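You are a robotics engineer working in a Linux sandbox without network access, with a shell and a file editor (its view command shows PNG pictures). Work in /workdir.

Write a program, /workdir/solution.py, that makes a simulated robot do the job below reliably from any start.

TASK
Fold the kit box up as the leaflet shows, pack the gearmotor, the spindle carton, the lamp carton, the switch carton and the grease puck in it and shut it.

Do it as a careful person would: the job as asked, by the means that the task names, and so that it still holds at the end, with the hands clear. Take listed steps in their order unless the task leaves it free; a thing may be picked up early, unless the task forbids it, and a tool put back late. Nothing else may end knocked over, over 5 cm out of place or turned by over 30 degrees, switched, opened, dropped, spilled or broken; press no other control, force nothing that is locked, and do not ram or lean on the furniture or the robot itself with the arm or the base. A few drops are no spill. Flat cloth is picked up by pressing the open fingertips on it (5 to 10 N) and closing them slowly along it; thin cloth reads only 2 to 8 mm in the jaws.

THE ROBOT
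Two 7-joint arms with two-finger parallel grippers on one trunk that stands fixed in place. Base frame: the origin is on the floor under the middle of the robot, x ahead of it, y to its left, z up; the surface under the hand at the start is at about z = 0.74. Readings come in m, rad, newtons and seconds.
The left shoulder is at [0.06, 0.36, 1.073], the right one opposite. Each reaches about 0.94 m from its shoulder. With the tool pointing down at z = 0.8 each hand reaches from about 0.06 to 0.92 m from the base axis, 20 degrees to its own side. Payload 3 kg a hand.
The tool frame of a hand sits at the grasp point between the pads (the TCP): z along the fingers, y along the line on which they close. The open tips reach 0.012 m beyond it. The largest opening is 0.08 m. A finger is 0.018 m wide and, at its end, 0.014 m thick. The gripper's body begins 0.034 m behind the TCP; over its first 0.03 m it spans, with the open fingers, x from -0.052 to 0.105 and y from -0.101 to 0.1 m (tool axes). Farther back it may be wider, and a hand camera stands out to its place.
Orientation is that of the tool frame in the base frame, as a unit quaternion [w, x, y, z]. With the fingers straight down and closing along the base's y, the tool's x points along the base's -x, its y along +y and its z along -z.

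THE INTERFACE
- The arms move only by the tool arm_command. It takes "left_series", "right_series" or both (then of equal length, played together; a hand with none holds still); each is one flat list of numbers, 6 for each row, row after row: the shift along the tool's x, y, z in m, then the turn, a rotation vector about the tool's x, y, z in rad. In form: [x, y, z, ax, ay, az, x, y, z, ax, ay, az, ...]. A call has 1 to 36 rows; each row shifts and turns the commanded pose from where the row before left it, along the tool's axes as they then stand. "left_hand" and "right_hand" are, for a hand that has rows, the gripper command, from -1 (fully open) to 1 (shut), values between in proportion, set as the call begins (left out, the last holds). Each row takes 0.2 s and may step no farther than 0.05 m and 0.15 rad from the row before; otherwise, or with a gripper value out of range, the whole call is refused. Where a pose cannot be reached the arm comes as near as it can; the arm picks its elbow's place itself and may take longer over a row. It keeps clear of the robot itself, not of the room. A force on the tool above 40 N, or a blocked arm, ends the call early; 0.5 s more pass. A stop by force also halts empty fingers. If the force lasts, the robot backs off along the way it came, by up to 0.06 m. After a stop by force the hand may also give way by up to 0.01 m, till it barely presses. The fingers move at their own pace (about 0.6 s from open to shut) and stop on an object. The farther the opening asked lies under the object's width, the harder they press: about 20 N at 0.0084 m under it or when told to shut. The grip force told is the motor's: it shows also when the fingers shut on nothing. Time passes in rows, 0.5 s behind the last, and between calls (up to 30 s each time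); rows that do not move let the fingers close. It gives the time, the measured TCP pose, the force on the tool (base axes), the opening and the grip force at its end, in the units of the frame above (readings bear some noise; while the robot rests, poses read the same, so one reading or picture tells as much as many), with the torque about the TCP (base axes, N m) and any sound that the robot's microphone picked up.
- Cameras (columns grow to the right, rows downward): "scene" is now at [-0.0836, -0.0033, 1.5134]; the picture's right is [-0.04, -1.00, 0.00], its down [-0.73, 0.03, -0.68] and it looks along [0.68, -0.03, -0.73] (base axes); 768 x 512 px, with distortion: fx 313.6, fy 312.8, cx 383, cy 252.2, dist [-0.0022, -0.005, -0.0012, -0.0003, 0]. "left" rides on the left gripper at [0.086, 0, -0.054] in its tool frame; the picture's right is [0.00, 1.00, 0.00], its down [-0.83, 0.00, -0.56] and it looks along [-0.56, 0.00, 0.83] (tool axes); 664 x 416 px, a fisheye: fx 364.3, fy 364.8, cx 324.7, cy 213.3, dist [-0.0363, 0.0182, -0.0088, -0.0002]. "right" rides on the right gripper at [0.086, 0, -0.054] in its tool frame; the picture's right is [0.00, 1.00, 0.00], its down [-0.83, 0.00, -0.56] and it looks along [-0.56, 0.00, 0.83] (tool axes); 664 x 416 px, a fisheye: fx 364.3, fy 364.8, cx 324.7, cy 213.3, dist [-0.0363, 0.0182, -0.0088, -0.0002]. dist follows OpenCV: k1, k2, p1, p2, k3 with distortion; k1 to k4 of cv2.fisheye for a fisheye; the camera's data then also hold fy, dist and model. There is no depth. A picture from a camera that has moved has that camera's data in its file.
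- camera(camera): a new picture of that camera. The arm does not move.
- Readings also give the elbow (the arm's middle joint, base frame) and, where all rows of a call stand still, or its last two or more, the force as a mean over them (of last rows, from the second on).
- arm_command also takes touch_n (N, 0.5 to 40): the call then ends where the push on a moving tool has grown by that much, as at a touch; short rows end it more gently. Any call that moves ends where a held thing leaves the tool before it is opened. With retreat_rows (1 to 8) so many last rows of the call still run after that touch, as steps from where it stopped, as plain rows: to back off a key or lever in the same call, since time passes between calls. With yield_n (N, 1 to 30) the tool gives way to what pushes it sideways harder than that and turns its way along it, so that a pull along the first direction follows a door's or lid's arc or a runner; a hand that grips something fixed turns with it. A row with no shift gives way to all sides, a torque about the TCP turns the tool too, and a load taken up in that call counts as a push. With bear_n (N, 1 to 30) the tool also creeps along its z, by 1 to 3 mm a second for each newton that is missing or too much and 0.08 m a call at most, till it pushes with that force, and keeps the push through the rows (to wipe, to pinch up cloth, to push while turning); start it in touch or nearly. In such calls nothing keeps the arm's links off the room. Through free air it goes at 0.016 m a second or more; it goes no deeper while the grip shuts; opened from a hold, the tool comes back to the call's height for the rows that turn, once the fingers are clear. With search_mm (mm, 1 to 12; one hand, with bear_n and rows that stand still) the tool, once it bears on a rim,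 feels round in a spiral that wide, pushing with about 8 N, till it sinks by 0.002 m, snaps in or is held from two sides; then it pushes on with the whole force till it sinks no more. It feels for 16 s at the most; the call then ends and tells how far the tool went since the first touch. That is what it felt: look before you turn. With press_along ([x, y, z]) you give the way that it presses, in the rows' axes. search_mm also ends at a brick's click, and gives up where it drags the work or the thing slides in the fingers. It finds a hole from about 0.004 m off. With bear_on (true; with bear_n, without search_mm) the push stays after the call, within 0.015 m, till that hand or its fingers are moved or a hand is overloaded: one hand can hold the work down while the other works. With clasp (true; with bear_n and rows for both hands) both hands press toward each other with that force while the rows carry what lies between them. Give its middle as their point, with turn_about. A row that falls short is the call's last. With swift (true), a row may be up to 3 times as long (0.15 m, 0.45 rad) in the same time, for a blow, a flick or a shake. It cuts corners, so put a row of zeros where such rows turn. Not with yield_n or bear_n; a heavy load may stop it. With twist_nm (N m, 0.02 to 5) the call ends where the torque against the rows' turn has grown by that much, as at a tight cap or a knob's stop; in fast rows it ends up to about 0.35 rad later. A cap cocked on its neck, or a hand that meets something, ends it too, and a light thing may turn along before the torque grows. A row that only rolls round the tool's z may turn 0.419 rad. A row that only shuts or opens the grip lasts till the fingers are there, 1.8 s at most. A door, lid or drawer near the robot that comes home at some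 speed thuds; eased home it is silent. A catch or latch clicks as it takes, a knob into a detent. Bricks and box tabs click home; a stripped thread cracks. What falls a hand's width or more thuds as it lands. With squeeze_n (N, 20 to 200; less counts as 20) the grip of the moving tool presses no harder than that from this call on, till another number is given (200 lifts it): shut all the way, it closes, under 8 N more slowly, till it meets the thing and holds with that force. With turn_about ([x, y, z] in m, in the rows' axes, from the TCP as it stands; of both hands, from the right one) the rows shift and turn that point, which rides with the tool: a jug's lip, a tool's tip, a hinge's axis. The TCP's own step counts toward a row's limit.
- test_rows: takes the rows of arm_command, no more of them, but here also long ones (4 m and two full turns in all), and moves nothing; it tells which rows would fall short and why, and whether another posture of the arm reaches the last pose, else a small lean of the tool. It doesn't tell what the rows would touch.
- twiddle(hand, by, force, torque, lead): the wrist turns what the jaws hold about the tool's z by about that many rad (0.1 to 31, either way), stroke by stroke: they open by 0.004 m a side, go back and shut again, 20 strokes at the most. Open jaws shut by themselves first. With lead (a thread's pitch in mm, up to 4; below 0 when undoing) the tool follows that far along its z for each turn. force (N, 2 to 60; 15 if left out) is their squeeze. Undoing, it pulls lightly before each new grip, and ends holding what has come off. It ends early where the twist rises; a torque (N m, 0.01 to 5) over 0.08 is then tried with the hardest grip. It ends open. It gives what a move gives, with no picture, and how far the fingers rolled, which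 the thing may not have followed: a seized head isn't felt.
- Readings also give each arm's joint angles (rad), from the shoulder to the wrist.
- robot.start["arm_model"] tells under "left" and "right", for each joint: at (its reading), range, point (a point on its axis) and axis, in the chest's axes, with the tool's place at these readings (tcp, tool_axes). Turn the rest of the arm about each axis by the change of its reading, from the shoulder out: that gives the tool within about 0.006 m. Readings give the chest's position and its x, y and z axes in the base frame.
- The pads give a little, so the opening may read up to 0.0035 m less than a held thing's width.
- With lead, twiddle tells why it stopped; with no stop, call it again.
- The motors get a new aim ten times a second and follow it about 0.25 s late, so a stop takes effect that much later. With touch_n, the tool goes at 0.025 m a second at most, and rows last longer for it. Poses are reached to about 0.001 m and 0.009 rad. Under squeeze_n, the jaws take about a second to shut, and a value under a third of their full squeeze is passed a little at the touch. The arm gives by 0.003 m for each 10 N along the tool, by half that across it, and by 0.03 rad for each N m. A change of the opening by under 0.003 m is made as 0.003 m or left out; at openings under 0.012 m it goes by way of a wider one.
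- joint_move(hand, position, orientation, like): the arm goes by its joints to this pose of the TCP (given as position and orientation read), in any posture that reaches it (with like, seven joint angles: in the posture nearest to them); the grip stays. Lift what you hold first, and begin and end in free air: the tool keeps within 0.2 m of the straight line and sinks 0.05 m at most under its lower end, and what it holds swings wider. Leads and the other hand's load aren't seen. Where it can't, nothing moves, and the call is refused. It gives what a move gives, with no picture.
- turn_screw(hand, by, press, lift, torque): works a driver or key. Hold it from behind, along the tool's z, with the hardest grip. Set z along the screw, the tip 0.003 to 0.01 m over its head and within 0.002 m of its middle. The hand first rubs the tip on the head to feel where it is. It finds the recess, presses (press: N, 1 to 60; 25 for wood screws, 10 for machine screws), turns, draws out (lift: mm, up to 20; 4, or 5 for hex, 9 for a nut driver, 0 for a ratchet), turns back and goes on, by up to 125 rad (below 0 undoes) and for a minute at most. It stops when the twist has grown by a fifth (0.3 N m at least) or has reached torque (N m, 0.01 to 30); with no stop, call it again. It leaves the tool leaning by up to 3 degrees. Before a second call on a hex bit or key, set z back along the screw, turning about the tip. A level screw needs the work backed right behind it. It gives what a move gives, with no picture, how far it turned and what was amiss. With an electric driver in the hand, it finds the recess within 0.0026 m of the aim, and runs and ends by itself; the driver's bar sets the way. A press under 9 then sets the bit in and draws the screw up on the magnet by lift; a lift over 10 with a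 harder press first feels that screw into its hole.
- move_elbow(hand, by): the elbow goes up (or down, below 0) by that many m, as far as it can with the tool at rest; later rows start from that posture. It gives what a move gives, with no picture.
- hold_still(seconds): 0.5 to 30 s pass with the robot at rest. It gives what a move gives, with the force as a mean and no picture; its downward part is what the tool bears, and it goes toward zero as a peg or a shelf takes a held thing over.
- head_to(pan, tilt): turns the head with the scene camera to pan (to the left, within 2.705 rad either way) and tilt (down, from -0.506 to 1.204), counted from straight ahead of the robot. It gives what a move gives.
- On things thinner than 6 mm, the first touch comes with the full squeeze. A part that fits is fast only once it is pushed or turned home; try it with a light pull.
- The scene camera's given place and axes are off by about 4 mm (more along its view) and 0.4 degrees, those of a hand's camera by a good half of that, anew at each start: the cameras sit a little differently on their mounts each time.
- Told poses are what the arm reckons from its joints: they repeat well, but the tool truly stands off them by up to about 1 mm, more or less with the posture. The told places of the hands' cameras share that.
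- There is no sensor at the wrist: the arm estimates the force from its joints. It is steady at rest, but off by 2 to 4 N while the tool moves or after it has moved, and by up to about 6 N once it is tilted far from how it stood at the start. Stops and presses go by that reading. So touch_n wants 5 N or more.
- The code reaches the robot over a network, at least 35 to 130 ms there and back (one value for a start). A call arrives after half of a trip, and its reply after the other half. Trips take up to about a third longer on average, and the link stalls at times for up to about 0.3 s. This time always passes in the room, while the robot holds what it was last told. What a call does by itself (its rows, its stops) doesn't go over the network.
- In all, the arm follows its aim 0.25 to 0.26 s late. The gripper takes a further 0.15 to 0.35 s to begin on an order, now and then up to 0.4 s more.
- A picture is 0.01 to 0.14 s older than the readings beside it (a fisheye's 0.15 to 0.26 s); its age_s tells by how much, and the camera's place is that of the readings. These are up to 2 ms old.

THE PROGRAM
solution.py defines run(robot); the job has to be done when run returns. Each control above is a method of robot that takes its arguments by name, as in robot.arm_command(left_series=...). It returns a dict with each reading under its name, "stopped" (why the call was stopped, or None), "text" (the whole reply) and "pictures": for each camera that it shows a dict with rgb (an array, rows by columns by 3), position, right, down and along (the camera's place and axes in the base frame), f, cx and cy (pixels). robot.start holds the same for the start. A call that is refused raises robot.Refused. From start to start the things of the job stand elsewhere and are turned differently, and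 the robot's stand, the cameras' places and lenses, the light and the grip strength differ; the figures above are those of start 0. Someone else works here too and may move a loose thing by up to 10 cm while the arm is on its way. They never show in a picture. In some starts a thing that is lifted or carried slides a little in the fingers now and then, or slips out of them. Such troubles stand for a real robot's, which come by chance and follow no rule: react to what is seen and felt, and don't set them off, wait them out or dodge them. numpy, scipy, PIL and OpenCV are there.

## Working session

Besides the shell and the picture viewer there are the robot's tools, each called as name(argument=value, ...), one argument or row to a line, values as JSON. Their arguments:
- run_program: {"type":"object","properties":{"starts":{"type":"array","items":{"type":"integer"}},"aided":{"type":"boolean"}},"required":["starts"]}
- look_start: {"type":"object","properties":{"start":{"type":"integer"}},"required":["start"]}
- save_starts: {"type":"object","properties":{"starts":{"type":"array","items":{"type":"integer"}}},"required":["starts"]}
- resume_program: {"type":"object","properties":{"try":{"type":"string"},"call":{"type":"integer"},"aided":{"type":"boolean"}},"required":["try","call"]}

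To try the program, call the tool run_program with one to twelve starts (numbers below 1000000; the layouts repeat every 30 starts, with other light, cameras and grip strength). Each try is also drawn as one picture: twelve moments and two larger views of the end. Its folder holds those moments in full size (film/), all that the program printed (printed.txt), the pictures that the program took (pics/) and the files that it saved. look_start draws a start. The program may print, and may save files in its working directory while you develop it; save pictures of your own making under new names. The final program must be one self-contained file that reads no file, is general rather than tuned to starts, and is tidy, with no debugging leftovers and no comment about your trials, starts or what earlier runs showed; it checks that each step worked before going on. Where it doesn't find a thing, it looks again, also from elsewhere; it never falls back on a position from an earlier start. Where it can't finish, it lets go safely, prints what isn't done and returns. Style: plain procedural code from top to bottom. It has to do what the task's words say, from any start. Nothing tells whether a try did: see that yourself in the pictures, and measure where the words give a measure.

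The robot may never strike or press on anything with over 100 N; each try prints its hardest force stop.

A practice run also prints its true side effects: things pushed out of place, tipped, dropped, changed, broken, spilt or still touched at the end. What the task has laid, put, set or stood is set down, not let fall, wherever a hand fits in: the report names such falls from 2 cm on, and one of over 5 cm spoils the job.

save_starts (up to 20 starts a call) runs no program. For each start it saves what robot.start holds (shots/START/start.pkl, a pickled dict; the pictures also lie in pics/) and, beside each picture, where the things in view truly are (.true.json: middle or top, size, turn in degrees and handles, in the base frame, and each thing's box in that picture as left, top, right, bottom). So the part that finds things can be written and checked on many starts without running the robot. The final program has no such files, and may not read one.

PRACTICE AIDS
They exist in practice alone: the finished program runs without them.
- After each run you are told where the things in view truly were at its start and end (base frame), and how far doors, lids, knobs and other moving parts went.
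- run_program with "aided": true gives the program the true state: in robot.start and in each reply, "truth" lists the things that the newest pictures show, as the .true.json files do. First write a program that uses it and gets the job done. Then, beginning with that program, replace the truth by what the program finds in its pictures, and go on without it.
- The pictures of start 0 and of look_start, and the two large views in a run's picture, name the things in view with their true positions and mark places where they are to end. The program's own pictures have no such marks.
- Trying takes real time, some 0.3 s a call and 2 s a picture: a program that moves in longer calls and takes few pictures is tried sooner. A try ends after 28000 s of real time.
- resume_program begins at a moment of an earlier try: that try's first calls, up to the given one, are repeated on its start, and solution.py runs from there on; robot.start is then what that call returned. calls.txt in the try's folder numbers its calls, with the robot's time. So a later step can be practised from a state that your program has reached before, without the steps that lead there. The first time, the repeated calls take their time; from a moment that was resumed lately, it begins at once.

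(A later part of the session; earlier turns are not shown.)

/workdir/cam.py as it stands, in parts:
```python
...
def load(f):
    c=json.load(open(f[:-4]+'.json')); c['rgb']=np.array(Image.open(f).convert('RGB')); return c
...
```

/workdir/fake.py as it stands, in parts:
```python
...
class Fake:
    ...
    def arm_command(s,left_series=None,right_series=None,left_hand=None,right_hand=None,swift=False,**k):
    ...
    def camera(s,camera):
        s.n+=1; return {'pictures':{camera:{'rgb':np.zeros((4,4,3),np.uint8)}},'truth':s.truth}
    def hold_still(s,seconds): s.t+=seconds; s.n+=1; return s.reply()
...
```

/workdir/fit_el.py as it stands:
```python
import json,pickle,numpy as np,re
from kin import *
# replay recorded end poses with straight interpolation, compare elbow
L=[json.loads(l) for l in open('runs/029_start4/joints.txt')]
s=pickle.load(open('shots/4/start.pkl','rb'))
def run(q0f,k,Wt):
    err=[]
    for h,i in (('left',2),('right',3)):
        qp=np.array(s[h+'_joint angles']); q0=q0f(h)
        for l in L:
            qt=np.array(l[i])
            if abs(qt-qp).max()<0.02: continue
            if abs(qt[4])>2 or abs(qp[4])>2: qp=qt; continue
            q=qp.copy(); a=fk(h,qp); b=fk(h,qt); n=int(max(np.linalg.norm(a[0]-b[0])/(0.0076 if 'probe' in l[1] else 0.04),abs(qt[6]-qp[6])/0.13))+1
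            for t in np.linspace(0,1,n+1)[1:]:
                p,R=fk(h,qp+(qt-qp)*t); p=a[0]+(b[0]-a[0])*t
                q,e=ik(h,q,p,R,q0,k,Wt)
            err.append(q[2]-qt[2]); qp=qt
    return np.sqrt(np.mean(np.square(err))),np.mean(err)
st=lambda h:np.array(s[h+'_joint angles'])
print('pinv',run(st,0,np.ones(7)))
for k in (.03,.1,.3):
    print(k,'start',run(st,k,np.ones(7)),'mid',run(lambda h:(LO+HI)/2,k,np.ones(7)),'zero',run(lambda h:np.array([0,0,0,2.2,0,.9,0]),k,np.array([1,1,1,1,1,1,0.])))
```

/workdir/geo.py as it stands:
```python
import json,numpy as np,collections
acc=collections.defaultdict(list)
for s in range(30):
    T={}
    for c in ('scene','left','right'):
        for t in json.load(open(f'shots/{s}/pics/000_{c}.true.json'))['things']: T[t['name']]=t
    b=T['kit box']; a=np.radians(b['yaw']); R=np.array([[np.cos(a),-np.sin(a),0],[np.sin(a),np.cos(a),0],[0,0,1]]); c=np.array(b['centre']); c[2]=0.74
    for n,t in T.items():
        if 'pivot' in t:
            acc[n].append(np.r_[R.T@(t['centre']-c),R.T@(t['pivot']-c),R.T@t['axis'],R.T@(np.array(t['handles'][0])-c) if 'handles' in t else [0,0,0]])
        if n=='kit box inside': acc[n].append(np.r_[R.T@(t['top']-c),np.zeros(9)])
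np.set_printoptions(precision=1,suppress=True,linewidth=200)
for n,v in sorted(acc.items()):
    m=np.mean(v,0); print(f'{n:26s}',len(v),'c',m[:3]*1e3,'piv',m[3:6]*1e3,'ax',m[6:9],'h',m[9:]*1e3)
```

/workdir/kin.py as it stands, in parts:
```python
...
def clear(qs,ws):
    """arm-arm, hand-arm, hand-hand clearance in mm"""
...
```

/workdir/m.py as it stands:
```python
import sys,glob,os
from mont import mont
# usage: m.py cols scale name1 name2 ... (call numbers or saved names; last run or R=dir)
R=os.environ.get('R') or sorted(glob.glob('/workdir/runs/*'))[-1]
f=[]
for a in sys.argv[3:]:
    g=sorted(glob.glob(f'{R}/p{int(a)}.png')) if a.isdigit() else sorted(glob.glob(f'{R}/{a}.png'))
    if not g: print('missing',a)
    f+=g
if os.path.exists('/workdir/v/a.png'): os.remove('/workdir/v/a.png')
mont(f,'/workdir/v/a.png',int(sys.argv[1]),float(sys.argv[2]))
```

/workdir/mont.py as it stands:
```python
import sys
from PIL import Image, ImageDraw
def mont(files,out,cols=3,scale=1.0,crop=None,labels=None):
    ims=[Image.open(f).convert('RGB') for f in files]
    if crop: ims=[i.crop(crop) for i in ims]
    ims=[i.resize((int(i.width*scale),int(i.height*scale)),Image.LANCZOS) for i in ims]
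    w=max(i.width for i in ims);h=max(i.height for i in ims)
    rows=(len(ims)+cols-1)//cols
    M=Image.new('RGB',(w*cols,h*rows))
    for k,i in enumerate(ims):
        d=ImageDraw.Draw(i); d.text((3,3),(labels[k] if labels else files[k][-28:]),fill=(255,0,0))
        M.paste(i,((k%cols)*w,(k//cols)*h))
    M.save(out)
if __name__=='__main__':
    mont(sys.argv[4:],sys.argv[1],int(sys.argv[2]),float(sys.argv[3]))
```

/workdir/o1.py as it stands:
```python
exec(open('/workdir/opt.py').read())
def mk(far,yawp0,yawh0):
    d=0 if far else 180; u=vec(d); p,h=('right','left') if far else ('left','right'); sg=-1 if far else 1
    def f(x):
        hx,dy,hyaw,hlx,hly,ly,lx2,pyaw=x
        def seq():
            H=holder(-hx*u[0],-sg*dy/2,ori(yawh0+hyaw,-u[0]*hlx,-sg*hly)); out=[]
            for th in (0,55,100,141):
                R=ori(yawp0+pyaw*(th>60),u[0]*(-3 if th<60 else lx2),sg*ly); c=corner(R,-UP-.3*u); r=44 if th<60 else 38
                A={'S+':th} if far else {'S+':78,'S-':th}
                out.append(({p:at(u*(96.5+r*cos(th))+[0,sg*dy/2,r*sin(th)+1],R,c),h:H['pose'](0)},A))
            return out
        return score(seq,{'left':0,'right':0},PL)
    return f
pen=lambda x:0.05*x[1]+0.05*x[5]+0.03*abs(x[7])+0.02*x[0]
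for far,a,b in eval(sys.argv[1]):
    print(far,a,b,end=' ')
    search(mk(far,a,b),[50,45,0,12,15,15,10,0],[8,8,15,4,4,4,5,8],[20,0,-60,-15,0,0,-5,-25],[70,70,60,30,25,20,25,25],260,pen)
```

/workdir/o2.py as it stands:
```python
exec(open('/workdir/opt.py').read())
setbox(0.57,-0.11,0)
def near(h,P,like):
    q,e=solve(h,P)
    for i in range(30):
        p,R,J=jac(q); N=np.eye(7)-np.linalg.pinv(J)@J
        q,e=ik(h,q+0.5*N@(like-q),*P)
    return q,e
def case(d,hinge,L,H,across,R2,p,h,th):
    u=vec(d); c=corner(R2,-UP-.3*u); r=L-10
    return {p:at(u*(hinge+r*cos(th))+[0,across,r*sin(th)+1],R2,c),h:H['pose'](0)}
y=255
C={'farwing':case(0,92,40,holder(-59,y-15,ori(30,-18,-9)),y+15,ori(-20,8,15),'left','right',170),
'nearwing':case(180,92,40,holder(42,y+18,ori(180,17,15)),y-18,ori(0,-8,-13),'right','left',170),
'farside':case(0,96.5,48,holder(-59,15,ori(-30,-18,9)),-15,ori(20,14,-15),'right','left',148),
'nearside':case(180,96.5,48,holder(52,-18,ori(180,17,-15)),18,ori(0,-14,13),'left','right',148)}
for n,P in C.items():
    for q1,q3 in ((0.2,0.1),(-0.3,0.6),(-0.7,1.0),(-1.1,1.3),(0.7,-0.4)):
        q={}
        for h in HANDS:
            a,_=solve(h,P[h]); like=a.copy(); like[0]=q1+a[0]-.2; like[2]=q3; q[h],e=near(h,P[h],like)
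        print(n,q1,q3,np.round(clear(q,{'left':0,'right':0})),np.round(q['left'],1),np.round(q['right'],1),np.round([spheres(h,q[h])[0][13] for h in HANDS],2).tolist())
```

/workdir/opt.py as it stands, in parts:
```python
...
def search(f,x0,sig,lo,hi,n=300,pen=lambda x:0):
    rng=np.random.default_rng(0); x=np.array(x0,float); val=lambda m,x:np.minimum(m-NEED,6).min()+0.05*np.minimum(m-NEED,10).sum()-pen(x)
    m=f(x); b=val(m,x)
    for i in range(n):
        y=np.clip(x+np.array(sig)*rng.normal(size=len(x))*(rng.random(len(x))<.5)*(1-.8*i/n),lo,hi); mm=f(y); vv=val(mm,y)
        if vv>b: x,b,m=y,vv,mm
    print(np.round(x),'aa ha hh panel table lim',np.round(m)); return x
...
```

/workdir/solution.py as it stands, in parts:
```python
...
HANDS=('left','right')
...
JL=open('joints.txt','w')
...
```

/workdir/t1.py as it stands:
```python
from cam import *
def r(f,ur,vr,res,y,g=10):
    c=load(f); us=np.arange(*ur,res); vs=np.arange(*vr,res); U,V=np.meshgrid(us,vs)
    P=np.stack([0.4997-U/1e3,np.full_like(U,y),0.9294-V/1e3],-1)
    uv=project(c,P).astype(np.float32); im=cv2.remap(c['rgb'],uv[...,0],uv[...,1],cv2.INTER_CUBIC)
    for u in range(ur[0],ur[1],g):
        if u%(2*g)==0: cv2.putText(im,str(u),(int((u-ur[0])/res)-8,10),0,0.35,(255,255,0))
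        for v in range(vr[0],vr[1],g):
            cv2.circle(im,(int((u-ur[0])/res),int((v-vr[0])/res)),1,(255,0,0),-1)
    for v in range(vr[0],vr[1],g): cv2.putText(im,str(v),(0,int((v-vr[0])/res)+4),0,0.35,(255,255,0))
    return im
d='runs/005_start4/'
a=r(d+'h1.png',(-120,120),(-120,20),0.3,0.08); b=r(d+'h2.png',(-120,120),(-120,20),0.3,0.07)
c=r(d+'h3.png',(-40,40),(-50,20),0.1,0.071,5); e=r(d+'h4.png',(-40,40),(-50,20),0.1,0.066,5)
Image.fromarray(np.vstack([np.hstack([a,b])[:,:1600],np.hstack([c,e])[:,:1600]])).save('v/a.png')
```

View /workdir/v/a.png

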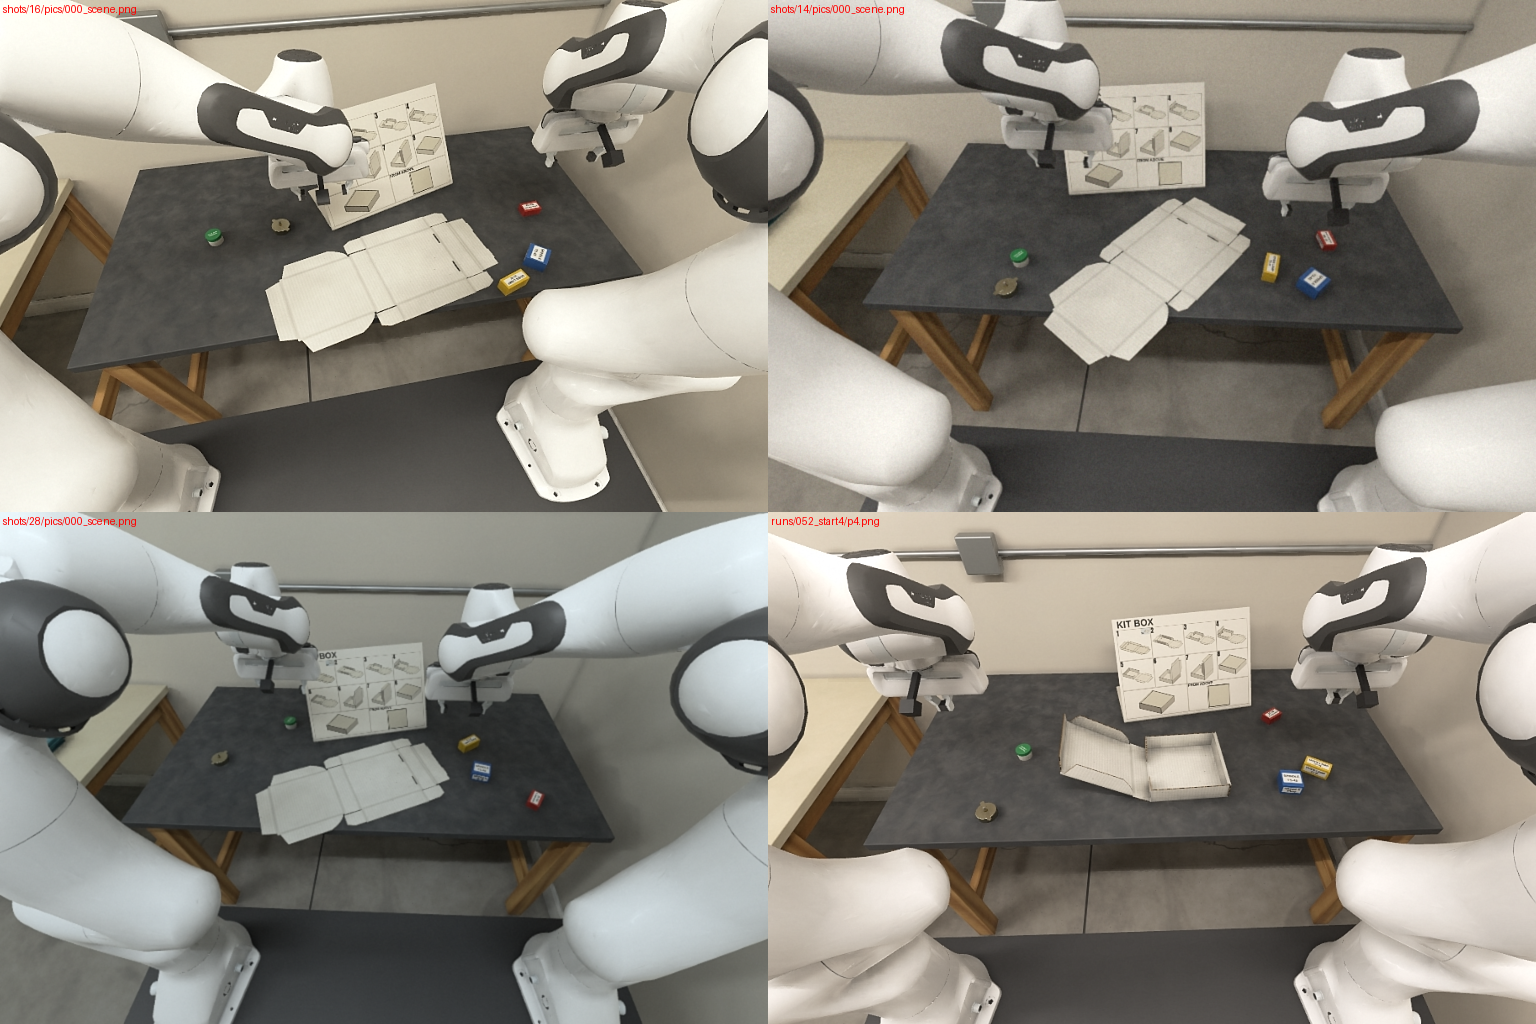

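```bash
cd /workdir; mkdir -p src old; mv e?.py o1.py o2.py opt.py fit_el.py geo.py t1.py old/ 2>/dev/null
cat > src/1_head.py <<'E'
"""Fold the kit box as the leaflet shows, pack the five parts in it and shut it.

Lengths are in mm and angles in degrees. A pose is a pair (position, rotation matrix).

The table frame is the robot's base frame with z counted from the table top. Where the box
lies with its lid toward the robot's right, that frame is mirrored and the hands swap names,
so that the steps always have the lid under the LEFT hand and the front wall under the RIGHT.

The box frame has its origin under the middle of the box's base, y toward the lid and, once
the box is squared up, x away from the robot.
"""
import re

import cv2
import numpy as np
from scipy.spatial.transform import Rotation

LEFT, RIGHT = HANDS = ("left", "right")
OUTWARD = {LEFT: 1, RIGHT: -1}
TABLE_TOP = 740.0
SHOULDER = np.array([60.0, 360.0, 333.0])
UP = np.array([0.0, 0.0, 1.0])
DOWN = np.diag([-1.0, 1.0, -1.0])

OPEN = 80.0
FINGER = 13.5
TIP = np.array([0.0, 0.0, 12.0])
BOARD = 3.0

state = {}


class Unfinished(Exception):
    """A step that could not be brought about."""


# ---------------------------------------------------------------- geometry

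def sin(angle):
    return np.sin(np.radians(angle))


def cos(angle):
    return np.cos(np.radians(angle))


def wrap(angle, period=360.0):
    return (angle + period / 2) % period - period / 2


def heading(angle):
    return np.array([cos(angle), sin(angle), 0.0])


def turn(axis, angle):
    return Rotation.from_rotvec(np.radians(angle) * np.asarray(axis, float)).as_matrix()


def tool(yaw, lean_x=0.0, lean_y=0.0):
    """Fingers down, turned by yaw (0: camera toward the robot), the wrist leaning to +x, +y."""
    return turn([0, 1, 0], lean_x) @ turn([1, 0, 0], -lean_y) @ turn(UP, yaw) @ DOWN


def tip_corner(rotation, direction, opening=0.0):
    """The part of the fingertips, in tool axes, that lies farthest along a direction."""
    corners = np.array([[x, y * (opening / 2 + FINGER), TIP[2]] for x in (-9, 9) for y in (-1, 1)])
    reach = corners @ (rotation.T @ direction)
    return corners[reach > reach.max() - 0.3].mean(0)


def frame_of(place):
    """The frame of something that lies on the table at (x, y, yaw)."""
    return np.array([place[0], place[1], 0.0]), turn(UP, place[2])


def at(point, rotation, part=(0.0, 0.0, 0.0), place=None):
    """The tool pose that brings a part of the tool to a point given in the box frame."""
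    origin, axes = frame_of(state["box"] if place is None else place)
    return origin + axes @ (np.asarray(point, float) - rotation @ np.asarray(part)), axes @ rotation


def where(hand, part=(0.0, 0.0, 0.0)):
    """Where a part of the tool is now, in the box frame."""
    origin, axes = frame_of(state["box"])
    position, rotation = measured(hand)
    return axes.T @ (position + rotation @ np.asarray(part) - origin)


def shifted(pose, shift):
    return pose[0] + np.asarray(shift, float), pose[1]


def between(a, b, share):
    spin = Rotation.from_matrix(a[1].T @ b[1]).as_rotvec()
    return a[0] + (b[0] - a[0]) * share, a[1] @ Rotation.from_rotvec(spin * share).as_matrix()


# ---------------------------------------------------------------- moving the arms

def arm(hand):
    """The robot's own name for a hand."""
    return hand if state["mirror"][1] > 0 else HANDS[1 - HANDS.index(hand)]


def reading(hand, what):
    return state["reply"][f"{arm(hand)}_{what}"]


def measured(hand):
    mirror = state["mirror"]
    w, x, y, z = reading(hand, "orientation")
    position = np.asarray(reading(hand, "position")) * 1000 * mirror - TABLE_TOP * UP
    return position, Rotation.from_quat([x, y, z, w]).as_matrix() * np.outer(mirror, mirror)


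def rows_along(start, path):
    rows = []
    for pose in path:
        rows += list(start[1].T @ (pose[0] - start[0]) / 1000 * state["mirror"])
        spin = Rotation.from_matrix(start[1].T @ pose[1]).as_rotvec()
        rows += list(spin * state["mirror"] * state["mirror"][1])
        start = pose
    return [float(value) for value in rows]


def subdivide(ways, step, spin):
    """Paths of equal length for the hands, through their waypoints, in small enough steps."""
    paths = {hand: [] for hand in ways}
    last = state["aim"]
    for i in range(max(len(way) for way in ways.values())):
        goal = {hand: way[min(i, len(way) - 1)] for hand, way in ways.items()}
        need = [max(np.linalg.norm(goal[hand][0] - last[hand][0]) / step,
                    np.degrees(Rotation.from_matrix(last[hand][1].T @ goal[hand][1]).magnitude()) / spin)
                for hand in ways]
        count = max(1, int(np.ceil(max(need) - 1e-6)))
        for hand in ways:
            paths[hand] += [between(last[hand], goal[hand], (k + 1) / count) for k in range(count)]
        last = goal
    return paths


def move(goals, openings=None, step=40.0, spin=7.5, retries=3, **options):
    """Take the hands through poses, going on after a brief force peak. True if they got there."""
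    ways = {hand: way if isinstance(way, list) else [way] for hand, way in goals.items()}
    options.update({f"{arm(hand)}_hand": float(1 - 2 * opening / OPEN)
                    for hand, opening in (openings or {}).items()})
    paths = subdivide(ways, step, spin)
    while any(paths.values()):
        before = dict(state["aim"])
        series = {f"{arm(hand)}_series": rows_along(before[hand], path[:36]) for hand, path in paths.items()}
        reply = state["reply"] = state["robot"].arm_command(**series, **options)
        state["heard"] += reply["text"]
        if reply["stopped"]:
            state["aim"] = {hand: measured(hand) for hand in HANDS}
            if not retries or "touch_n" in options or "left the tool" in reply["stopped"]:
                return False
            retries -= 1
            row = re.search(r"row (\d+)", reply["stopped"])
            again = max(0, int(row.group(1)) - 3) if row else 0
            ways = {hand: paths[hand][again:] if hand in paths else [before[hand]] for hand in HANDS}
            paths = subdivide(ways, min(step, 10.0), spin)
        elif "out of reach" in reply["text"]:
            state["aim"].update({hand: measured(hand) for hand in paths})
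            return False
        else:
            state["aim"].update({hand: path[:36][-1] for hand, path in paths.items()})
            paths = {hand: path[36:] for hand, path in paths.items()}
    return True


def yaw_of(hand, rotation):
    """The tool's yaw, counted within the range that this hand's wrist covers."""
    middle = -60 * OUTWARD[hand]
    return middle + wrap(np.degrees(np.arctan2(-rotation[0, 1], rotation[1, 1])) - middle)


def travel(goals, height, openings=None, **options):
    """Go up to a height, across and straight down to each hand's pose."""
    ways = {}
    for hand, goal in goals.items():
        start, end = [shifted(pose, max(0.0, height - pose[0][2]) * UP) for pose in (state["aim"][hand], goal)]
        position, rotation = between(start, end, 0.5)
        yaws = yaw_of(hand, start[1]), yaw_of(hand, end[1])
        if abs(yaws[0] - yaws[1]) > 100:
            rotation = tool(np.mean(yaws))
        apart = [0, 60 * OUTWARD[hand] * (len(goals) - 1), 0]
        ways[hand] = [start, (position + apart, rotation), end, goal]
    return move(ways, openings, **options)


def wait(seconds):
    state["reply"] = state["robot"].hold_still(seconds=seconds)


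def straighten_arm(hand):
    """Bring an arm whose elbow has wandered back into an upright plane, the tool staying put."""
    joints = list(reading(hand, "joint angles"))
    if abs(joints[2]) < 0.3:
        return
    position, rotation = state["aim"][hand]
    mirror = state["mirror"]
    x, y, z, w = Rotation.from_matrix(rotation * np.outer(mirror, mirror)).as_quat()
    like = [joints[0] + joints[2], joints[1], 0.0, joints[3], 0.0, joints[5], joints[6]]
    try:
        state["reply"] = state["robot"].joint_move(
            hand=arm(hand), position=((position + TABLE_TOP * UP) * mirror / 1000).tolist(),
            orientation=[float(w), float(x), float(y), float(z)], like=[float(q) for q in like])
    except state["robot"].Refused:
        return
    if state["reply"]["stopped"]:
        state["aim"][hand] = measured(hand)


def rest_at(poses, height):
    travel(poses, height)
    move(poses, {hand: OPEN for hand in poses})
    for hand in poses:
        straighten_arm(hand)


def parked(hand):
    """High and wide, where the arm hides nothing on the table from the head."""
    return np.array([450.0, 420.0 * OUTWARD[hand], 350.0]), tool(-90 * OUTWARD[hand])


def watching(hand, yaw=None):
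    """Over its end of the box, with the camera looking along the box."""
    yaw = -90 * OUTWARD[hand] if yaw is None else yaw
    return at([0, 85 + 255 * OUTWARD[hand], 235], tool(yaw), place=state["station"])


def begin(robot):
    state.clear()
    state.update(robot=robot, reply=robot.start, mirror=np.ones(3), heard="", angles={}, items={},
                 mounts={name: np.zeros(6) for name in HANDS + ("scene",)})
    state["aim"] = {hand: measured(hand) for hand in HANDS}


def take_picture(camera):
    """A picture with its camera's place in the table frame and its axes as columns."""
    name = arm(camera) if camera in HANDS else camera
    picture = dict(state["robot"].camera(camera=name)["pictures"][name], camera=camera)
    picture["origin"] = np.asarray(picture["position"]) * 1000 * state["mirror"] - TABLE_TOP * UP
    picture["axes"] = (np.array([picture["right"], picture["down"], picture["along"]]) * state["mirror"]).T
    picture["hands"] = {hand: measured(hand) for hand in HANDS}
    return picture


E
cat > src/dev.py <<'E'


# ================================================================ development wrapper
import json, pickle, sys, time
from PIL import Image
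np.set_printoptions(precision=2, suppress=True, linewidth=200)
D = dict(n=0, T={}, dry=False, tag='', last={}, look=0)
LOG = open('log.txt', 'w'); JL = open('joints.txt', 'w')
SHORT = {'left side': 'S-', 'right side': 'S+', 'left front ear': 'F-', 'right front ear': 'F+', 'left back ear': 'B-', 'right back ear': 'B+',
         'front wall': 'front', 'wall top': 'top', 'inner wall': 'inner', 'back wall': 'back', 'lid': 'lid', 'left lid wing': 'W-', 'right lid wing': 'W+'}
def log(*a): print(*a, file=LOG, flush=True)
def tagnow():
    f = sys._getframe(2); skip = ('move', 'travel', 'wait', 'take_picture', 'rest_at', 'call', '<lambda>', '<listcomp>', '<dictcomp>', 'straighten_arm')
    while f.f_back and f.f_code.co_name in skip: f = f.f_back
    return f"{f.f_code.co_name}:{f.f_lineno}"
def true_box():
    b = D['T']['kit box']; m = state['mirror'][1]
    return np.array([b['centre'][0]*1000, b['centre'][1]*1000*m, b['yaw'] if m > 0 else wrap(180-b['yaw'])])
def true_angles():
    A = {}
    for n, t in D['T'].items():
        if 'now' in t:
            k = SHORT.get(n[8:], 'flap')
            if state['mirror'][1] < 0: k = k.replace('+', '*').replace('-', '+').replace('*', '-')
            A[k] = t['now']
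    return A
class Proxy:
    def __init__(s, robot):
        s.robot = robot; s.start = robot.start; s.Refused = robot.Refused; s.note(robot.start)
    def note(s, r):
        for t in r.get('truth') or []: D['T'][t['name']] = t
    def __getattr__(s, name):
        def call(**k):
            D['tag'] = tag = tagnow()
            try: r = getattr(s.robot, name)(**k)
            except s.Refused as e:
                log(f"[{D['n']}] {tag} {name} REFUSED {e}"); raise
            D['n'] += 1; s.note(r); n = D['n']
            if name == 'camera':
                p = r['pictures'][k['camera']]
                if not D['dry']:
                    Image.fromarray(p['rgb']).save(f'p{n}.png')
                    pickle.dump(dict(pic={a: b for a, b in p.items() if a != 'rgb'}, truth=r.get('truth'), known=dict(D['T']), camera=k['camera'], tag=tag, look=D['look'],
                                     state={a: b for a, b in state.items() if a not in ('robot', 'heard', 'reply')}, reply={a: b for a, b in state['reply'].items() if a not in ('pictures', 'truth')}), open(f'p{n}.pkl', 'wb'))
                if r.get('truth'):
                    A = true_angles(); ch = {a: v for a, v in A.items() if abs(v-D['last'].get(a, 0)) >= 1.5}; D['last'].update(ch)
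                    if ch: log(f"[{n}] pic {k['camera']} TRUE", ' '.join(f'{a}={v:.0f}' for a, v in ch.items()))
            elif 'left_position' in r:
                print(json.dumps([n, tag, list(r['left_joint angles']), list(r['right_joint angles']), 'other arm' in r['text'], r['left_width'], r['right_width']], default=lambda a: a.tolist()), file=JL, flush=True)
                old = state['reply']; state['reply'] = r; t = f"[{n}] {tag} {'' if name == 'arm_command' else name} t={r['time']:.0f}"
                for h in HANDS:
                    if arm(h)+'_series' in k or k.get('hand') == arm(h):
                        p = where(h) if 'box' in state else measured(h)[0]
                        t += f" {h[0]}:{np.round(p, 1)} F{np.round(np.array(reading(h, 'ft_force'))*state['mirror']).astype(int)} w{reading(h, 'width')*1e3:.1f}"
                        if abs(reading(h, 'gripper_force')) > 2 and reading(h, 'width') > 0.002: t += f" g{reading(h, 'gripper_force'):.0f}"
                        if name == 'joint_move': t += f" q{np.round(reading(h, 'joint angles'), 2)} from {np.round(old[arm(h)+'_joint angles'], 2)}"
                state['reply'] = old
                if r['stopped']: t += ' STOP '+str(r['stopped'])[:100]
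                log(t, ' '.join(l for l in r['text'].split('\n') if not l.startswith(('time', 'left_', 'right_', 'chest', 'head', 'left joints', 'right joints', 'truth', 'pictures', 'stop')))[:200])
            return r
        return call
E
cat > x1.py <<'E'
def run(robot):
    begin(Proxy(robot))
    state['reply'] = state['robot'].head_to(pan=0.0, tilt=0.85)
    rest_at({h: parked(h) for h in HANDS}, 0)
    for c in ('scene', LEFT, RIGHT): take_picture(c)
E
cat > mk.sh <<'E'
#!/bin/sh
cat src/[0-9]_*.py src/dev.py "$@" > solution.py
E
./mk.sh x1.py; python3 - <<'E'
import pickle,numpy as np
for s in range(30):
    r=pickle.load(open(f'shots/{s}/start.pkl','rb')); print(s,np.round(r['left_position'],2),np.round(r['right_position'],2),np.round(r['left_orientation'],2),np.round(r['right_orientation'],2),end=' |\n' if s%2 else ' | ')
print(r.keys())
E
```

```text
0 [0.54 0.11 0.99] [ 0.56 -0.38  1.03] [ 0. -0.  1.  0.] [0. 0. 1. 0.] | 1 [0.51 0.11 1.08] [ 0.61 -0.3   1.  ] [0. 0. 1. 0.] [ 0. -0.  1.  0.] |
2 [0.58 0.29 0.99] [ 0.63 -0.22  1.02] [0. 0. 1. 0.] [0. 0. 1. 0.] | 3 [0.68 0.13 1.  ] [ 0.48 -0.25  0.98] [0. 0. 1. 0.] [0. 0. 1. 0.] |
4 [0.41 0.05 1.06] [ 0.47 -0.34  1.02] [0. 0. 1. 0.] [ 0.  0.  1. -0.] | 5 [0.5  0.16 1.01] [ 0.61 -0.24  1.01] [-0. -0.  1.  0.] [0. 0. 1. 0.] |
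6 [0.65 0.13 1.08] [ 0.59 -0.38  1.02] [ 0. -0.  1. -0.] [ 0. -0.  1.  0.] | 7 [0.62 0.25 1.04] [ 0.46 -0.29  1.05] [0. 0. 1. 0.] [0. 0. 1. 0.] |
8 [0.67 0.15 0.99] [ 0.54 -0.43  1.  ] [0. 0. 1. 0.] [ 0. -0.  1.  0.] | 9 [0.52 0.21 1.  ] [ 0.49 -0.26  1.04] [ 0. -0.  1.  0.] [0. 0. 1. 0.] |
10 [0.61 0.2  0.98] [ 0.47 -0.23  0.98] [0. 0. 1. 0.] [0. 0. 1. 0.] | 11 [0.66 0.13 0.97] [ 0.59 -0.3   1.08] [ 0. -0.  1.  0.] [0. 0. 1. 0.] |
12 [0.53 0.19 0.98] [ 0.65 -0.22  1.08] [ 0. -0.  1.  0.] [ 0. -0.  1.  0.] | 13 [0.52 0.11 1.01] [ 0.46 -0.34  1.07] [-0. -0.  1.  0.] [0. 0. 1. 0.] |
14 [0.57 0.21 1.06] [ 0.49 -0.27  1.02] [0. 0. 1. 0.] [-0.  0.  1.  0.] | 15 [0.52 0.26 1.  ] [ 0.52 -0.31  1.04] [ 0. -0.  1.  0.] [0. 0. 1. 0.] |
16 [0.52 0.01 0.98] [ 0.46 -0.52  1.04] [0. 0. 1. 0.] [0. 0. 1. 0.] | 17 [0.62 0.23 1.06] [ 0.45 -0.25  0.99] [0. 0. 1. 0.] [0. 0. 1. 0.] |
18 [0.57 0.24 0.99] [ 0.35 -0.67  1.  ] [0. 0. 1. 0.] [0. 0. 1. 0.] | 19 [0.52 0.21 1.08] [ 0.52 -0.24  1.08] [0. 0. 1. 0.] [-0.  0.  1.  0.] |
20 [0.5  0.15 1.01] [ 0.41 -0.3   1.06] [0. 0. 1. 0.] [0. 0. 1. 0.] | 21 [0.51 0.21 1.03] [ 0.65 -0.24  0.99] [-0. -0.  1.  0.] [ 0. -0.  1.  0.] |
22 [0.58 0.19 1.04] [ 0.62 -0.31  1.06] [0. 0. 1. 0.] [-0. -0.  1.  0.] | 23 [0.58 0.19 1.02] [ 0.47 -0.29  0.98] [ 0. -0.  1.  0.] [ 0. -0.  1.  0.] |
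24 [0.51 0.16 0.99] [ 0.48 -0.24  0.99] [0. 0. 1. 0.] [ 0. -0.  1.  0.] | 25 [0.5  0.17 0.98] [ 0.47 -0.26  1.06] [0. 0. 1. 0.] [0. 0. 1. 0.] |
26 [0.56 0.19 1.01] [ 0.49 -0.3   0.98] [ 0. -0.  1.  0.] [ 0. -0.  1.  0.] | 27 [0.63 0.16 0.99] [ 0.51 -0.35  1.07] [-0.  0.  1.  0.] [0. 0. 1. 0.] |
28 [0.61 0.28 1.05] [ 0.57 -0.18  1.03] [0. 0. 1. 0.] [0. 0. 1. 0.] | 29 [0.56 0.04 1.01] [ 0.43 -0.32  0.97] [ 0. -0.  1.  0.] [0. 0. 1. 0.] |
dict_keys(['stopped', 'text', 'time', 'left_position', 'left_orientation', 'left_ft_force', 'left_wrist_torque', 'left_width', 'left_gripper_force', 'left_joint angles', 'left_elbow', 'right_position', 'right_orientation', 'right_ft_force', 'right_wrist_torque', 'right_width', 'right_gripper_force', 'right_joint angles', 'right_elbow', 'chest position', 'chest axes', 'head pan, tilt', 'pictures', 'arm_model'])
```

```bash
cd /workdir; sed -i 's/for h in HANDS}, 0)/for h in HANDS}, 300)/' x1.py; cat >> x1.py <<'E'
    state['box'] = true_box(); state['station'] = state['box']
    rest_at({h: watching(h) for h in HANDS}, 235)
    for c in ('scene', LEFT, RIGHT): take_picture(c)
    rest_at({h: watching(h, 0) for h in HANDS}, 235)
    for c in (LEFT, RIGHT): take_picture(c)
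    rest_at({h: watching(h) for h in HANDS}, 235)
    for h in HANDS:
        p, R = state['aim'][h]; x, y, z, w = Rotation.from_matrix(R).as_quat(); q = np.array(reading(h, 'joint angles'))
        for d in (0.8, 0.0):
            like = [q[0]+q[2]-d, q[1], d, q[3], 0, q[5], q[6]]
            state['reply'] = state['robot'].joint_move(hand=h, position=((p+TABLE_TOP*UP)/1000).tolist(), orientation=[w, x, y, z], like=like)
            move({h: shifted((p, R), [0, 0, -100])}); move({h: (p, R)})
E
./mk.sh x1.py; python3 -c "import ast;ast.parse(open('solution.py').read())"
```

```text
(no output)
```

run_program(
  starts=[4,6],
  aided=true,
)

```text
start 4: the program ran to its end; ended at 41 s after 31 calls; force stops 0; side effects: none; picture: runs/054_start4/film.png
truly, at the start (base frame, m): kit box middle [0.568, -0.111, 0.741], turned 3.0 degrees; gearmotor middle [0.458, 0.394, 0.756], turned -148.0 degrees; kit box inside top [0.568, -0.11, 0.743], turned 3.0 degrees; spindle carton middle [0.526, -0.386, 0.757], turned -97.0 degrees; lamp carton middle [0.575, -0.473, 0.756], turned -122.0 degrees; switch carton middle [0.801, -0.406, 0.751], turned 125.0 degrees; grease puck middle [0.662, 0.34, 0.755], turned 50.0 degrees; kit box left front ear middle [0.453, -0.244, 0.741], turned to -0.0 degrees (shut 90.0, open 0.0); kit box inner wall middle [0.576, -0.291, 0.741], turned to 0.0 degrees (shut 90.0, open 0.0); kit box wall top middle [0.575, -0.264, 0.741], turned to 0.0 degrees (shut 90.0, open 0.0); kit box front wall middle [0.574, -0.237, 0.741], turned to -0.0 degrees (shut 90.0, open 0.0); kit box left back ear middle [0.441, 0.008, 0.741], turned to 0.0 degrees (shut 90.0, open 0.0); kit box left lid wing middle [0.445, 0.133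, 0.741], turned to 0.0 degrees (shut 90.0, open 0.0); kit box left side middle [0.447, -0.117, 0.741], turned to 0.0 degrees (shut 90.0, open 0.0); kit box back wall middle [0.562, 0.014, 0.741], turned to -0.0 degrees (shut 90.0, open 0.0); kit box lid middle [0.556, 0.135, 0.741], turned to 0.0 degrees (shut 90.0, open 0.0)
truly, at the end (base frame, m): kit box middle [0.568, -0.111, 0.741], turned 3.0 degrees; gearmotor middle [0.458, 0.394, 0.756], turned -148.0 degrees; kit box inside top [0.568, -0.11, 0.743], turned 3.0 degrees; spindle carton middle [0.526, -0.386, 0.757], turned -97.0 degrees; lamp carton middle [0.575, -0.473, 0.756], turned -122.0 degrees; switch carton middle [0.801, -0.406, 0.751], turned 125.0 degrees; grease puck middle [0.662, 0.34, 0.755], turned 50.0 degrees; kit box inner wall middle [0.576, -0.291, 0.741], turned to 0.0 degrees (shut 90.0, open 0.0); kit box lid flap middle [0.55, 0.25, 0.741], turned to 0.0 degrees (shut 90.0, open 0.0); kit box wall top middle [0.575, -0.264, 0.741], turned to 0.0 degrees (shut 90.0, open 0.0); kit box front wall middle [0.574, -0.237, 0.741], turned to -0.0 degrees (shut 90.0, open 0.0); kit box lid middle [0.556, 0.135, 0.741], turned to 0.0 degrees (shut 90.0, open 0.0); kit box right front ear middle [0.694, -0.233, 0.741], turned to -0.0 degrees (shut 90.0, open 0.0); kit box left front ear middle [0.453, -0.244, 0.741], turned to -0.0 degrees (shut 90.0, open 0.0); kit box left lid wing middle [0.445, 0.133, 0.741], turned to 0.0 degrees (shut 90.0, open 0.0); kit box right lid wing middle [0.667, 0.143, 0.741], turned to 0.0 degrees (shut 90.0, open 0.0)
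truly, parts that move: kit box left front ear turns from 90 (shut) to 0 (open) degrees: -0 at the start, -0 to -0 on the way, -0 at the end; kit box inner wall turns from 90 (shut) to 0 (open) degrees: 0 at the start, 0 to 0 on the way, 0 at the end; kit box wall top turns from 90 (shut) to 0 (open) degrees: 0 at the start, 0 to 0 on the way, 0 at the end; kit box front wall turns from 90 (shut) to 0 (open) degrees: -0 at the start, -0 to -0 on the way, -0 at the end; kit box left back ear turns from 90 (shut) to 0 (open) degrees: 0 at the start, 0 to 0 on the way, 0 at the end; kit box left lid wing turns from 90 (shut) to 0 (open) degrees: 0 at the start, 0 to 0 on the way, 0 at the end; kit box left side turns from 90 (shut) to 0 (open) degrees: 0 at the start, 0 to 0 on the way, 0 at the end; kit box back wall turns from 90 (shut) to 0 (open) degrees: -0 at the start, -0 to -0 on the way, -0 at the end

start 6: the program ran to its end; ended at 39 s after 30 calls; force stops 0; side effects: none; picture: runs/054_start6/film.png
truly, at the start (base frame, m): kit box middle [0.5, -0.148, 0.741], turned 14.0 degrees; gearmotor middle [0.454, 0.359, 0.756], turned -20.0 degrees; kit box inside top [0.5, -0.147, 0.743], turned 14.0 degrees; spindle carton middle [0.338, -0.429, 0.757], turned -20.0 degrees; lamp carton middle [0.443, -0.455, 0.756], turned 1.0 degrees; switch carton middle [0.65, -0.511, 0.751], turned 99.0 degrees; grease puck middle [0.549, 0.367, 0.755], turned -164.0 degrees; kit box inner wall middle [0.544, -0.323, 0.741], turned to 0.0 degrees (shut 90.0, open 0.0); kit box wall top middle [0.537, -0.297, 0.741], turned to -0.0 degrees (shut 90.0, open 0.0); kit box front wall middle [0.531, -0.27, 0.741], turned to -0.0 degrees (shut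 90.0, open 0.0); kit box right front ear middle [0.648, -0.243, 0.741], turned to -0.0 degrees (shut 90.0, open 0.0); leaflet middle [0.785, -0.204, 0.873], turned -96.0 degrees; kit box left front ear middle [0.414, -0.301, 0.741], turned to -0.0 degrees (shut 90.0, open 0.0); kit box right lid wing middle [0.547, 0.121, 0.741], turned to 0.0 degrees (shut 90.0, open 0.0); kit box right back ear middle [0.586, 0.002, 0.741], turned to 0.0 degrees (shut 90.0, open 0.0); kit box right side middle [0.617, -0.119, 0.741], turned to 0.0 degrees (shut 90.0, open 0.0)
truly, at the end (base frame, m): kit box middle [0.5, -0.148, 0.741], turned 14.0 degrees; gearmotor middle [0.454, 0.359, 0.756], turned -20.0 degrees; kit box inside top [0.5, -0.147, 0.743], turned 14.0 degrees; spindle carton middle [0.338, -0.429, 0.757], turned -20.0 degrees; lamp carton middle [0.443, -0.455, 0.756], turned 1.0 degrees; switch carton middle [0.65, -0.511, 0.751], turned 99.0 degrees; grease puck middle [0.549, 0.367, 0.755], turned -164.0 degrees; kit box inner wall middle [0.544, -0.323, 0.741], turned to 0.0 degrees (shut 90.0, open 0.0); kit box wall top middle [0.537, -0.297, 0.741], turned to -0.0 degrees (shut 90.0, open 0.0); kit box lid flap middle [0.412, 0.203, 0.741], turned to 0.0 degrees (shut 90.0, open 0.0); kit box front wall middle [0.531, -0.27, 0.741], turned to -0.0 degrees (shut 90.0, open 0.0); kit box lid middle [0.44, 0.09, 0.741], turned to 0.0 degrees (shut 90.0, open 0.0); kit box left front ear middle [0.414, -0.301, 0.741], turned to -0.0 degrees (shut 90.0, open 0.0); kit box right front ear middle [0.648, -0.243, 0.741], turned to -0.0 degrees (shut 90.0, open 0.0); kit box right lid wing middle [0.547, 0.121, 0.741], turned to 0.0 degrees (shut 90.0, open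 0.0); kit box left lid wing middle [0.332, 0.066, 0.741], turned to 0.0 degrees (shut 90.0, open 0.0)
truly, parts that move: kit box inner wall turns from 90 (shut) to 0 (open) degrees: 0 at the start, 0 to 0 on the way, 0 at the end; kit box wall top turns from 90 (shut) to 0 (open) degrees: -0 at the start, -0 to -0 on the way, -0 at the end; kit box front wall turns from 90 (shut) to 0 (open) degrees: -0 at the start, -0 to -0 on the way, -0 at the end; kit box right front ear turns from 90 (shut) to 0 (open) degrees: -0 at the start, -0 to -0 on the way, -0 at the end; kit box left front ear turns from 90 (shut) to 0 (open) degrees: -0 at the start, -0 to -0 on the way, -0 at the end; kit box right lid wing turns from 90 (shut) to 0 (open) degrees: 0 at the start, 0 to 0 on the way, 0 at the end; kit box right back ear turns from 90 (shut) to 0 (open) degrees: 0 at the start, 0 to 0 on the way, 0 at the end; kit box right side turns from 90 (shut) to 0 (open) degrees: 0 at the start, 0 to 0 on the way, 0 at the end
```

```bash
cd /workdir; grep -v TRUE runs/054_start4/log.txt | cut -c1-250 | tail -22; grep joint_move runs/054_start6/log.txt | cut -c1-250; ls runs/054_start4/p*.png
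```

```text
[2] run:313  t=5 l:[450.  419.8 350.1] F[ 1  0 -1] w79.9 r:[ 450.2 -420.   350. ] F[1 2 2] w79.9 
[3] run:313  t=6 l:[450.  419.7 349.9] F[ 1  0 -1] w79.9 r:[ 450.2 -420.1  349.9] F[1 2 2] w79.9 
[4] run:313 joint_move t=7 l:[449.4 420.3 349.6] F[ 0  1 -1] w79.9 q[ 0.09 -0.5  -0.22  2.51 -0.12  1.13 -1.62] from [ 0.51 -0.59 -0.59  2.49 -0.34  1.18 -1.43] 
[5] run:313 joint_move t=9 r:[ 450.2 -419.9  350.3] F[0 0 0] w79.9 q[-0.04 -0.49 -0.1   2.51 -0.05  1.12 -1.67] from [ 0.18 -0.51 -0.3   2.51 -0.16  1.13 -1.58] 
[9] run:316  t=12 l:[  0.3 339.4 234.9] F[1 0 0] w79.9 r:[   0.6 -169.7  235.1] F[0 2 2] w79.9 
[10] run:316  t=13 l:[  0.2 339.8 235.2] F[1 0 0] w79.9 r:[   0.4 -170.1  235.3] F[0 2 1] w79.9 
[14] run:318  t=18 l:[ -0.2 339.8 235. ] F[0 0 0] w79.9 r:[  -0.  -170.3  235.1] F[0 0 1] w79.9 
[15] run:318  t=19 l:[ -0.2 340.  234.9] F[0 0 0] w79.9 r:[  -0.  -170.4  235.1] F[0 0 1] w79.9 
[18] run:320  t=23 l:[ -0.4 340.  234.8] F[0 0 0] w79.9 r:[  -0.2 -170.1  235.2] F[0 1 1] w79.9 
[19] run:320  t=24 l:[ -0.4 340.1 234.8] F[0 0 0] w79.9 r:[  -0.1 -170.3  234.9] F[1 1 0] w79.9 
[20] run:325 joint_move t=26 l:[ -0.3 340.1 234.8] F[0 0 0] w79.9 q[ 0.27  0.01 -0.    2.33 -0.    0.81 -1.25] from [ 0.27  0.01 -0.    2.33 -0.    0.81 -1.25] 
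[21] run:326  t=27 l:[ -0.8 339.6 135. ] F[0 0 1] w79.9 
[22] run:326  t=28 l:[ -0.6 340.  235.2] F[0 1 0] w79.9 
[23] run:325 joint_move t=29 l:[ -0.6 339.8 235. ] F[0 1 0] w79.9 q[ 0.26  0.01  0.01  2.33 -0.    0.81 -1.25] from [ 0.26  0.01  0.01  2.33 -0.    0.81 -1.25] 
[24] run:326  t=31 l:[ -0.2 339.8 135.3] F[-1  1  1] w79.9 
[25] run:326  t=32 l:[ -0.3 340.  235.3] F[ 0  0 -1] w79.9 
[26] run:325 joint_move t=34 r:[  -0.1 -170.5  234.7] F[2 1 3] w79.9 q[-0.48  0.06  0.64  2.27 -0.05  0.82 -1.44] from [ 0.11  0.05  0.04  2.27 -0.    0.82 -1.47] 
[27] run:326  t=35 r:[  -0.4 -169.6  134.9] F[2 2 1] w79.9 
[28] run:326  t=36 r:[   0.2 -170.2  235.3] F[-1  2  3] w79.9 
[29] run:325 joint_move t=38 r:[  -0.1 -170.1  235.5] F[-1  1 -2] w79.9 q[ 0.09  0.05  0.06  2.27 -0.    0.82 -1.47] from [-0.47  0.06  0.63  2.27 -0.05  0.82 -1.44] 
[30] run:326  t=40 r:[  -0.6 -170.   134.7] F[0 0 3] w79.9 
[31] run:326  t=41 r:[   0.  -169.7  235.6] F[0 2 0] w79.9 
[14] run:318 joint_move t=16 l:[  0.2 339.9 235.3] F[ 0 -2 -3] w80.1 q[ 0.37 -0.3   0.1   2.67  0.04  0.77  0.68] from [ 0.09 -0.32  0.38  2.67  0.16  0.78  0.58] 
[19] run:325 joint_move t=23 l:[  0.1 339.9 234.8] F[-1 -1 -1] w80.1 q[-0.06 -0.35  0.54  2.66  0.26  0.8  -1.06] from [ 0.6  -0.31 -0.14  2.67 -0.06  0.77 -0.82] 
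[22] run:325 joint_move t=27 l:[  0.1 339.7 234.9] F[-1 -1 -1] w80.1 q[ 0.46 -0.3   0.    2.67  0.    0.77 -0.87] from [-0.05 -0.35  0.53  2.67  0.25  0.79 -1.05] 
[25] run:325 joint_move t=32 r:[  -0.1 -169.8  235.3] F[ 1 -1  1] w80.1 q[-0.63 -0.08  0.73  2.4   0.07  0.8  -1.76] from [ 0.2  -0.06 -0.1   2.41 -0.01  0.79 -1.71] 
[28] run:325 joint_move t=36 r:[   0.5 -169.8  235.2] F[-1  0  2] w80.1 q[-0.11 -0.06  0.21  2.4   0.01  0.79 -1.73] from [-0.62 -0.08  0.72  2.41  0.07  0.79 -1.77] 
runs/054_start4/p11.png
runs/054_start4/p12.png
runs/054_start4/p13.png
runs/054_start4/p16.png
runs/054_start4/p17.png
runs/054_start4/p6.png
runs/054_start4/p7.png
runs/054_start4/p8.png
```

```bash
cd /workdir; R=runs/054_start4 python3 m.py 3 0.8 6 7 8 11 12 13 16 17
```

```text
(no output)
```

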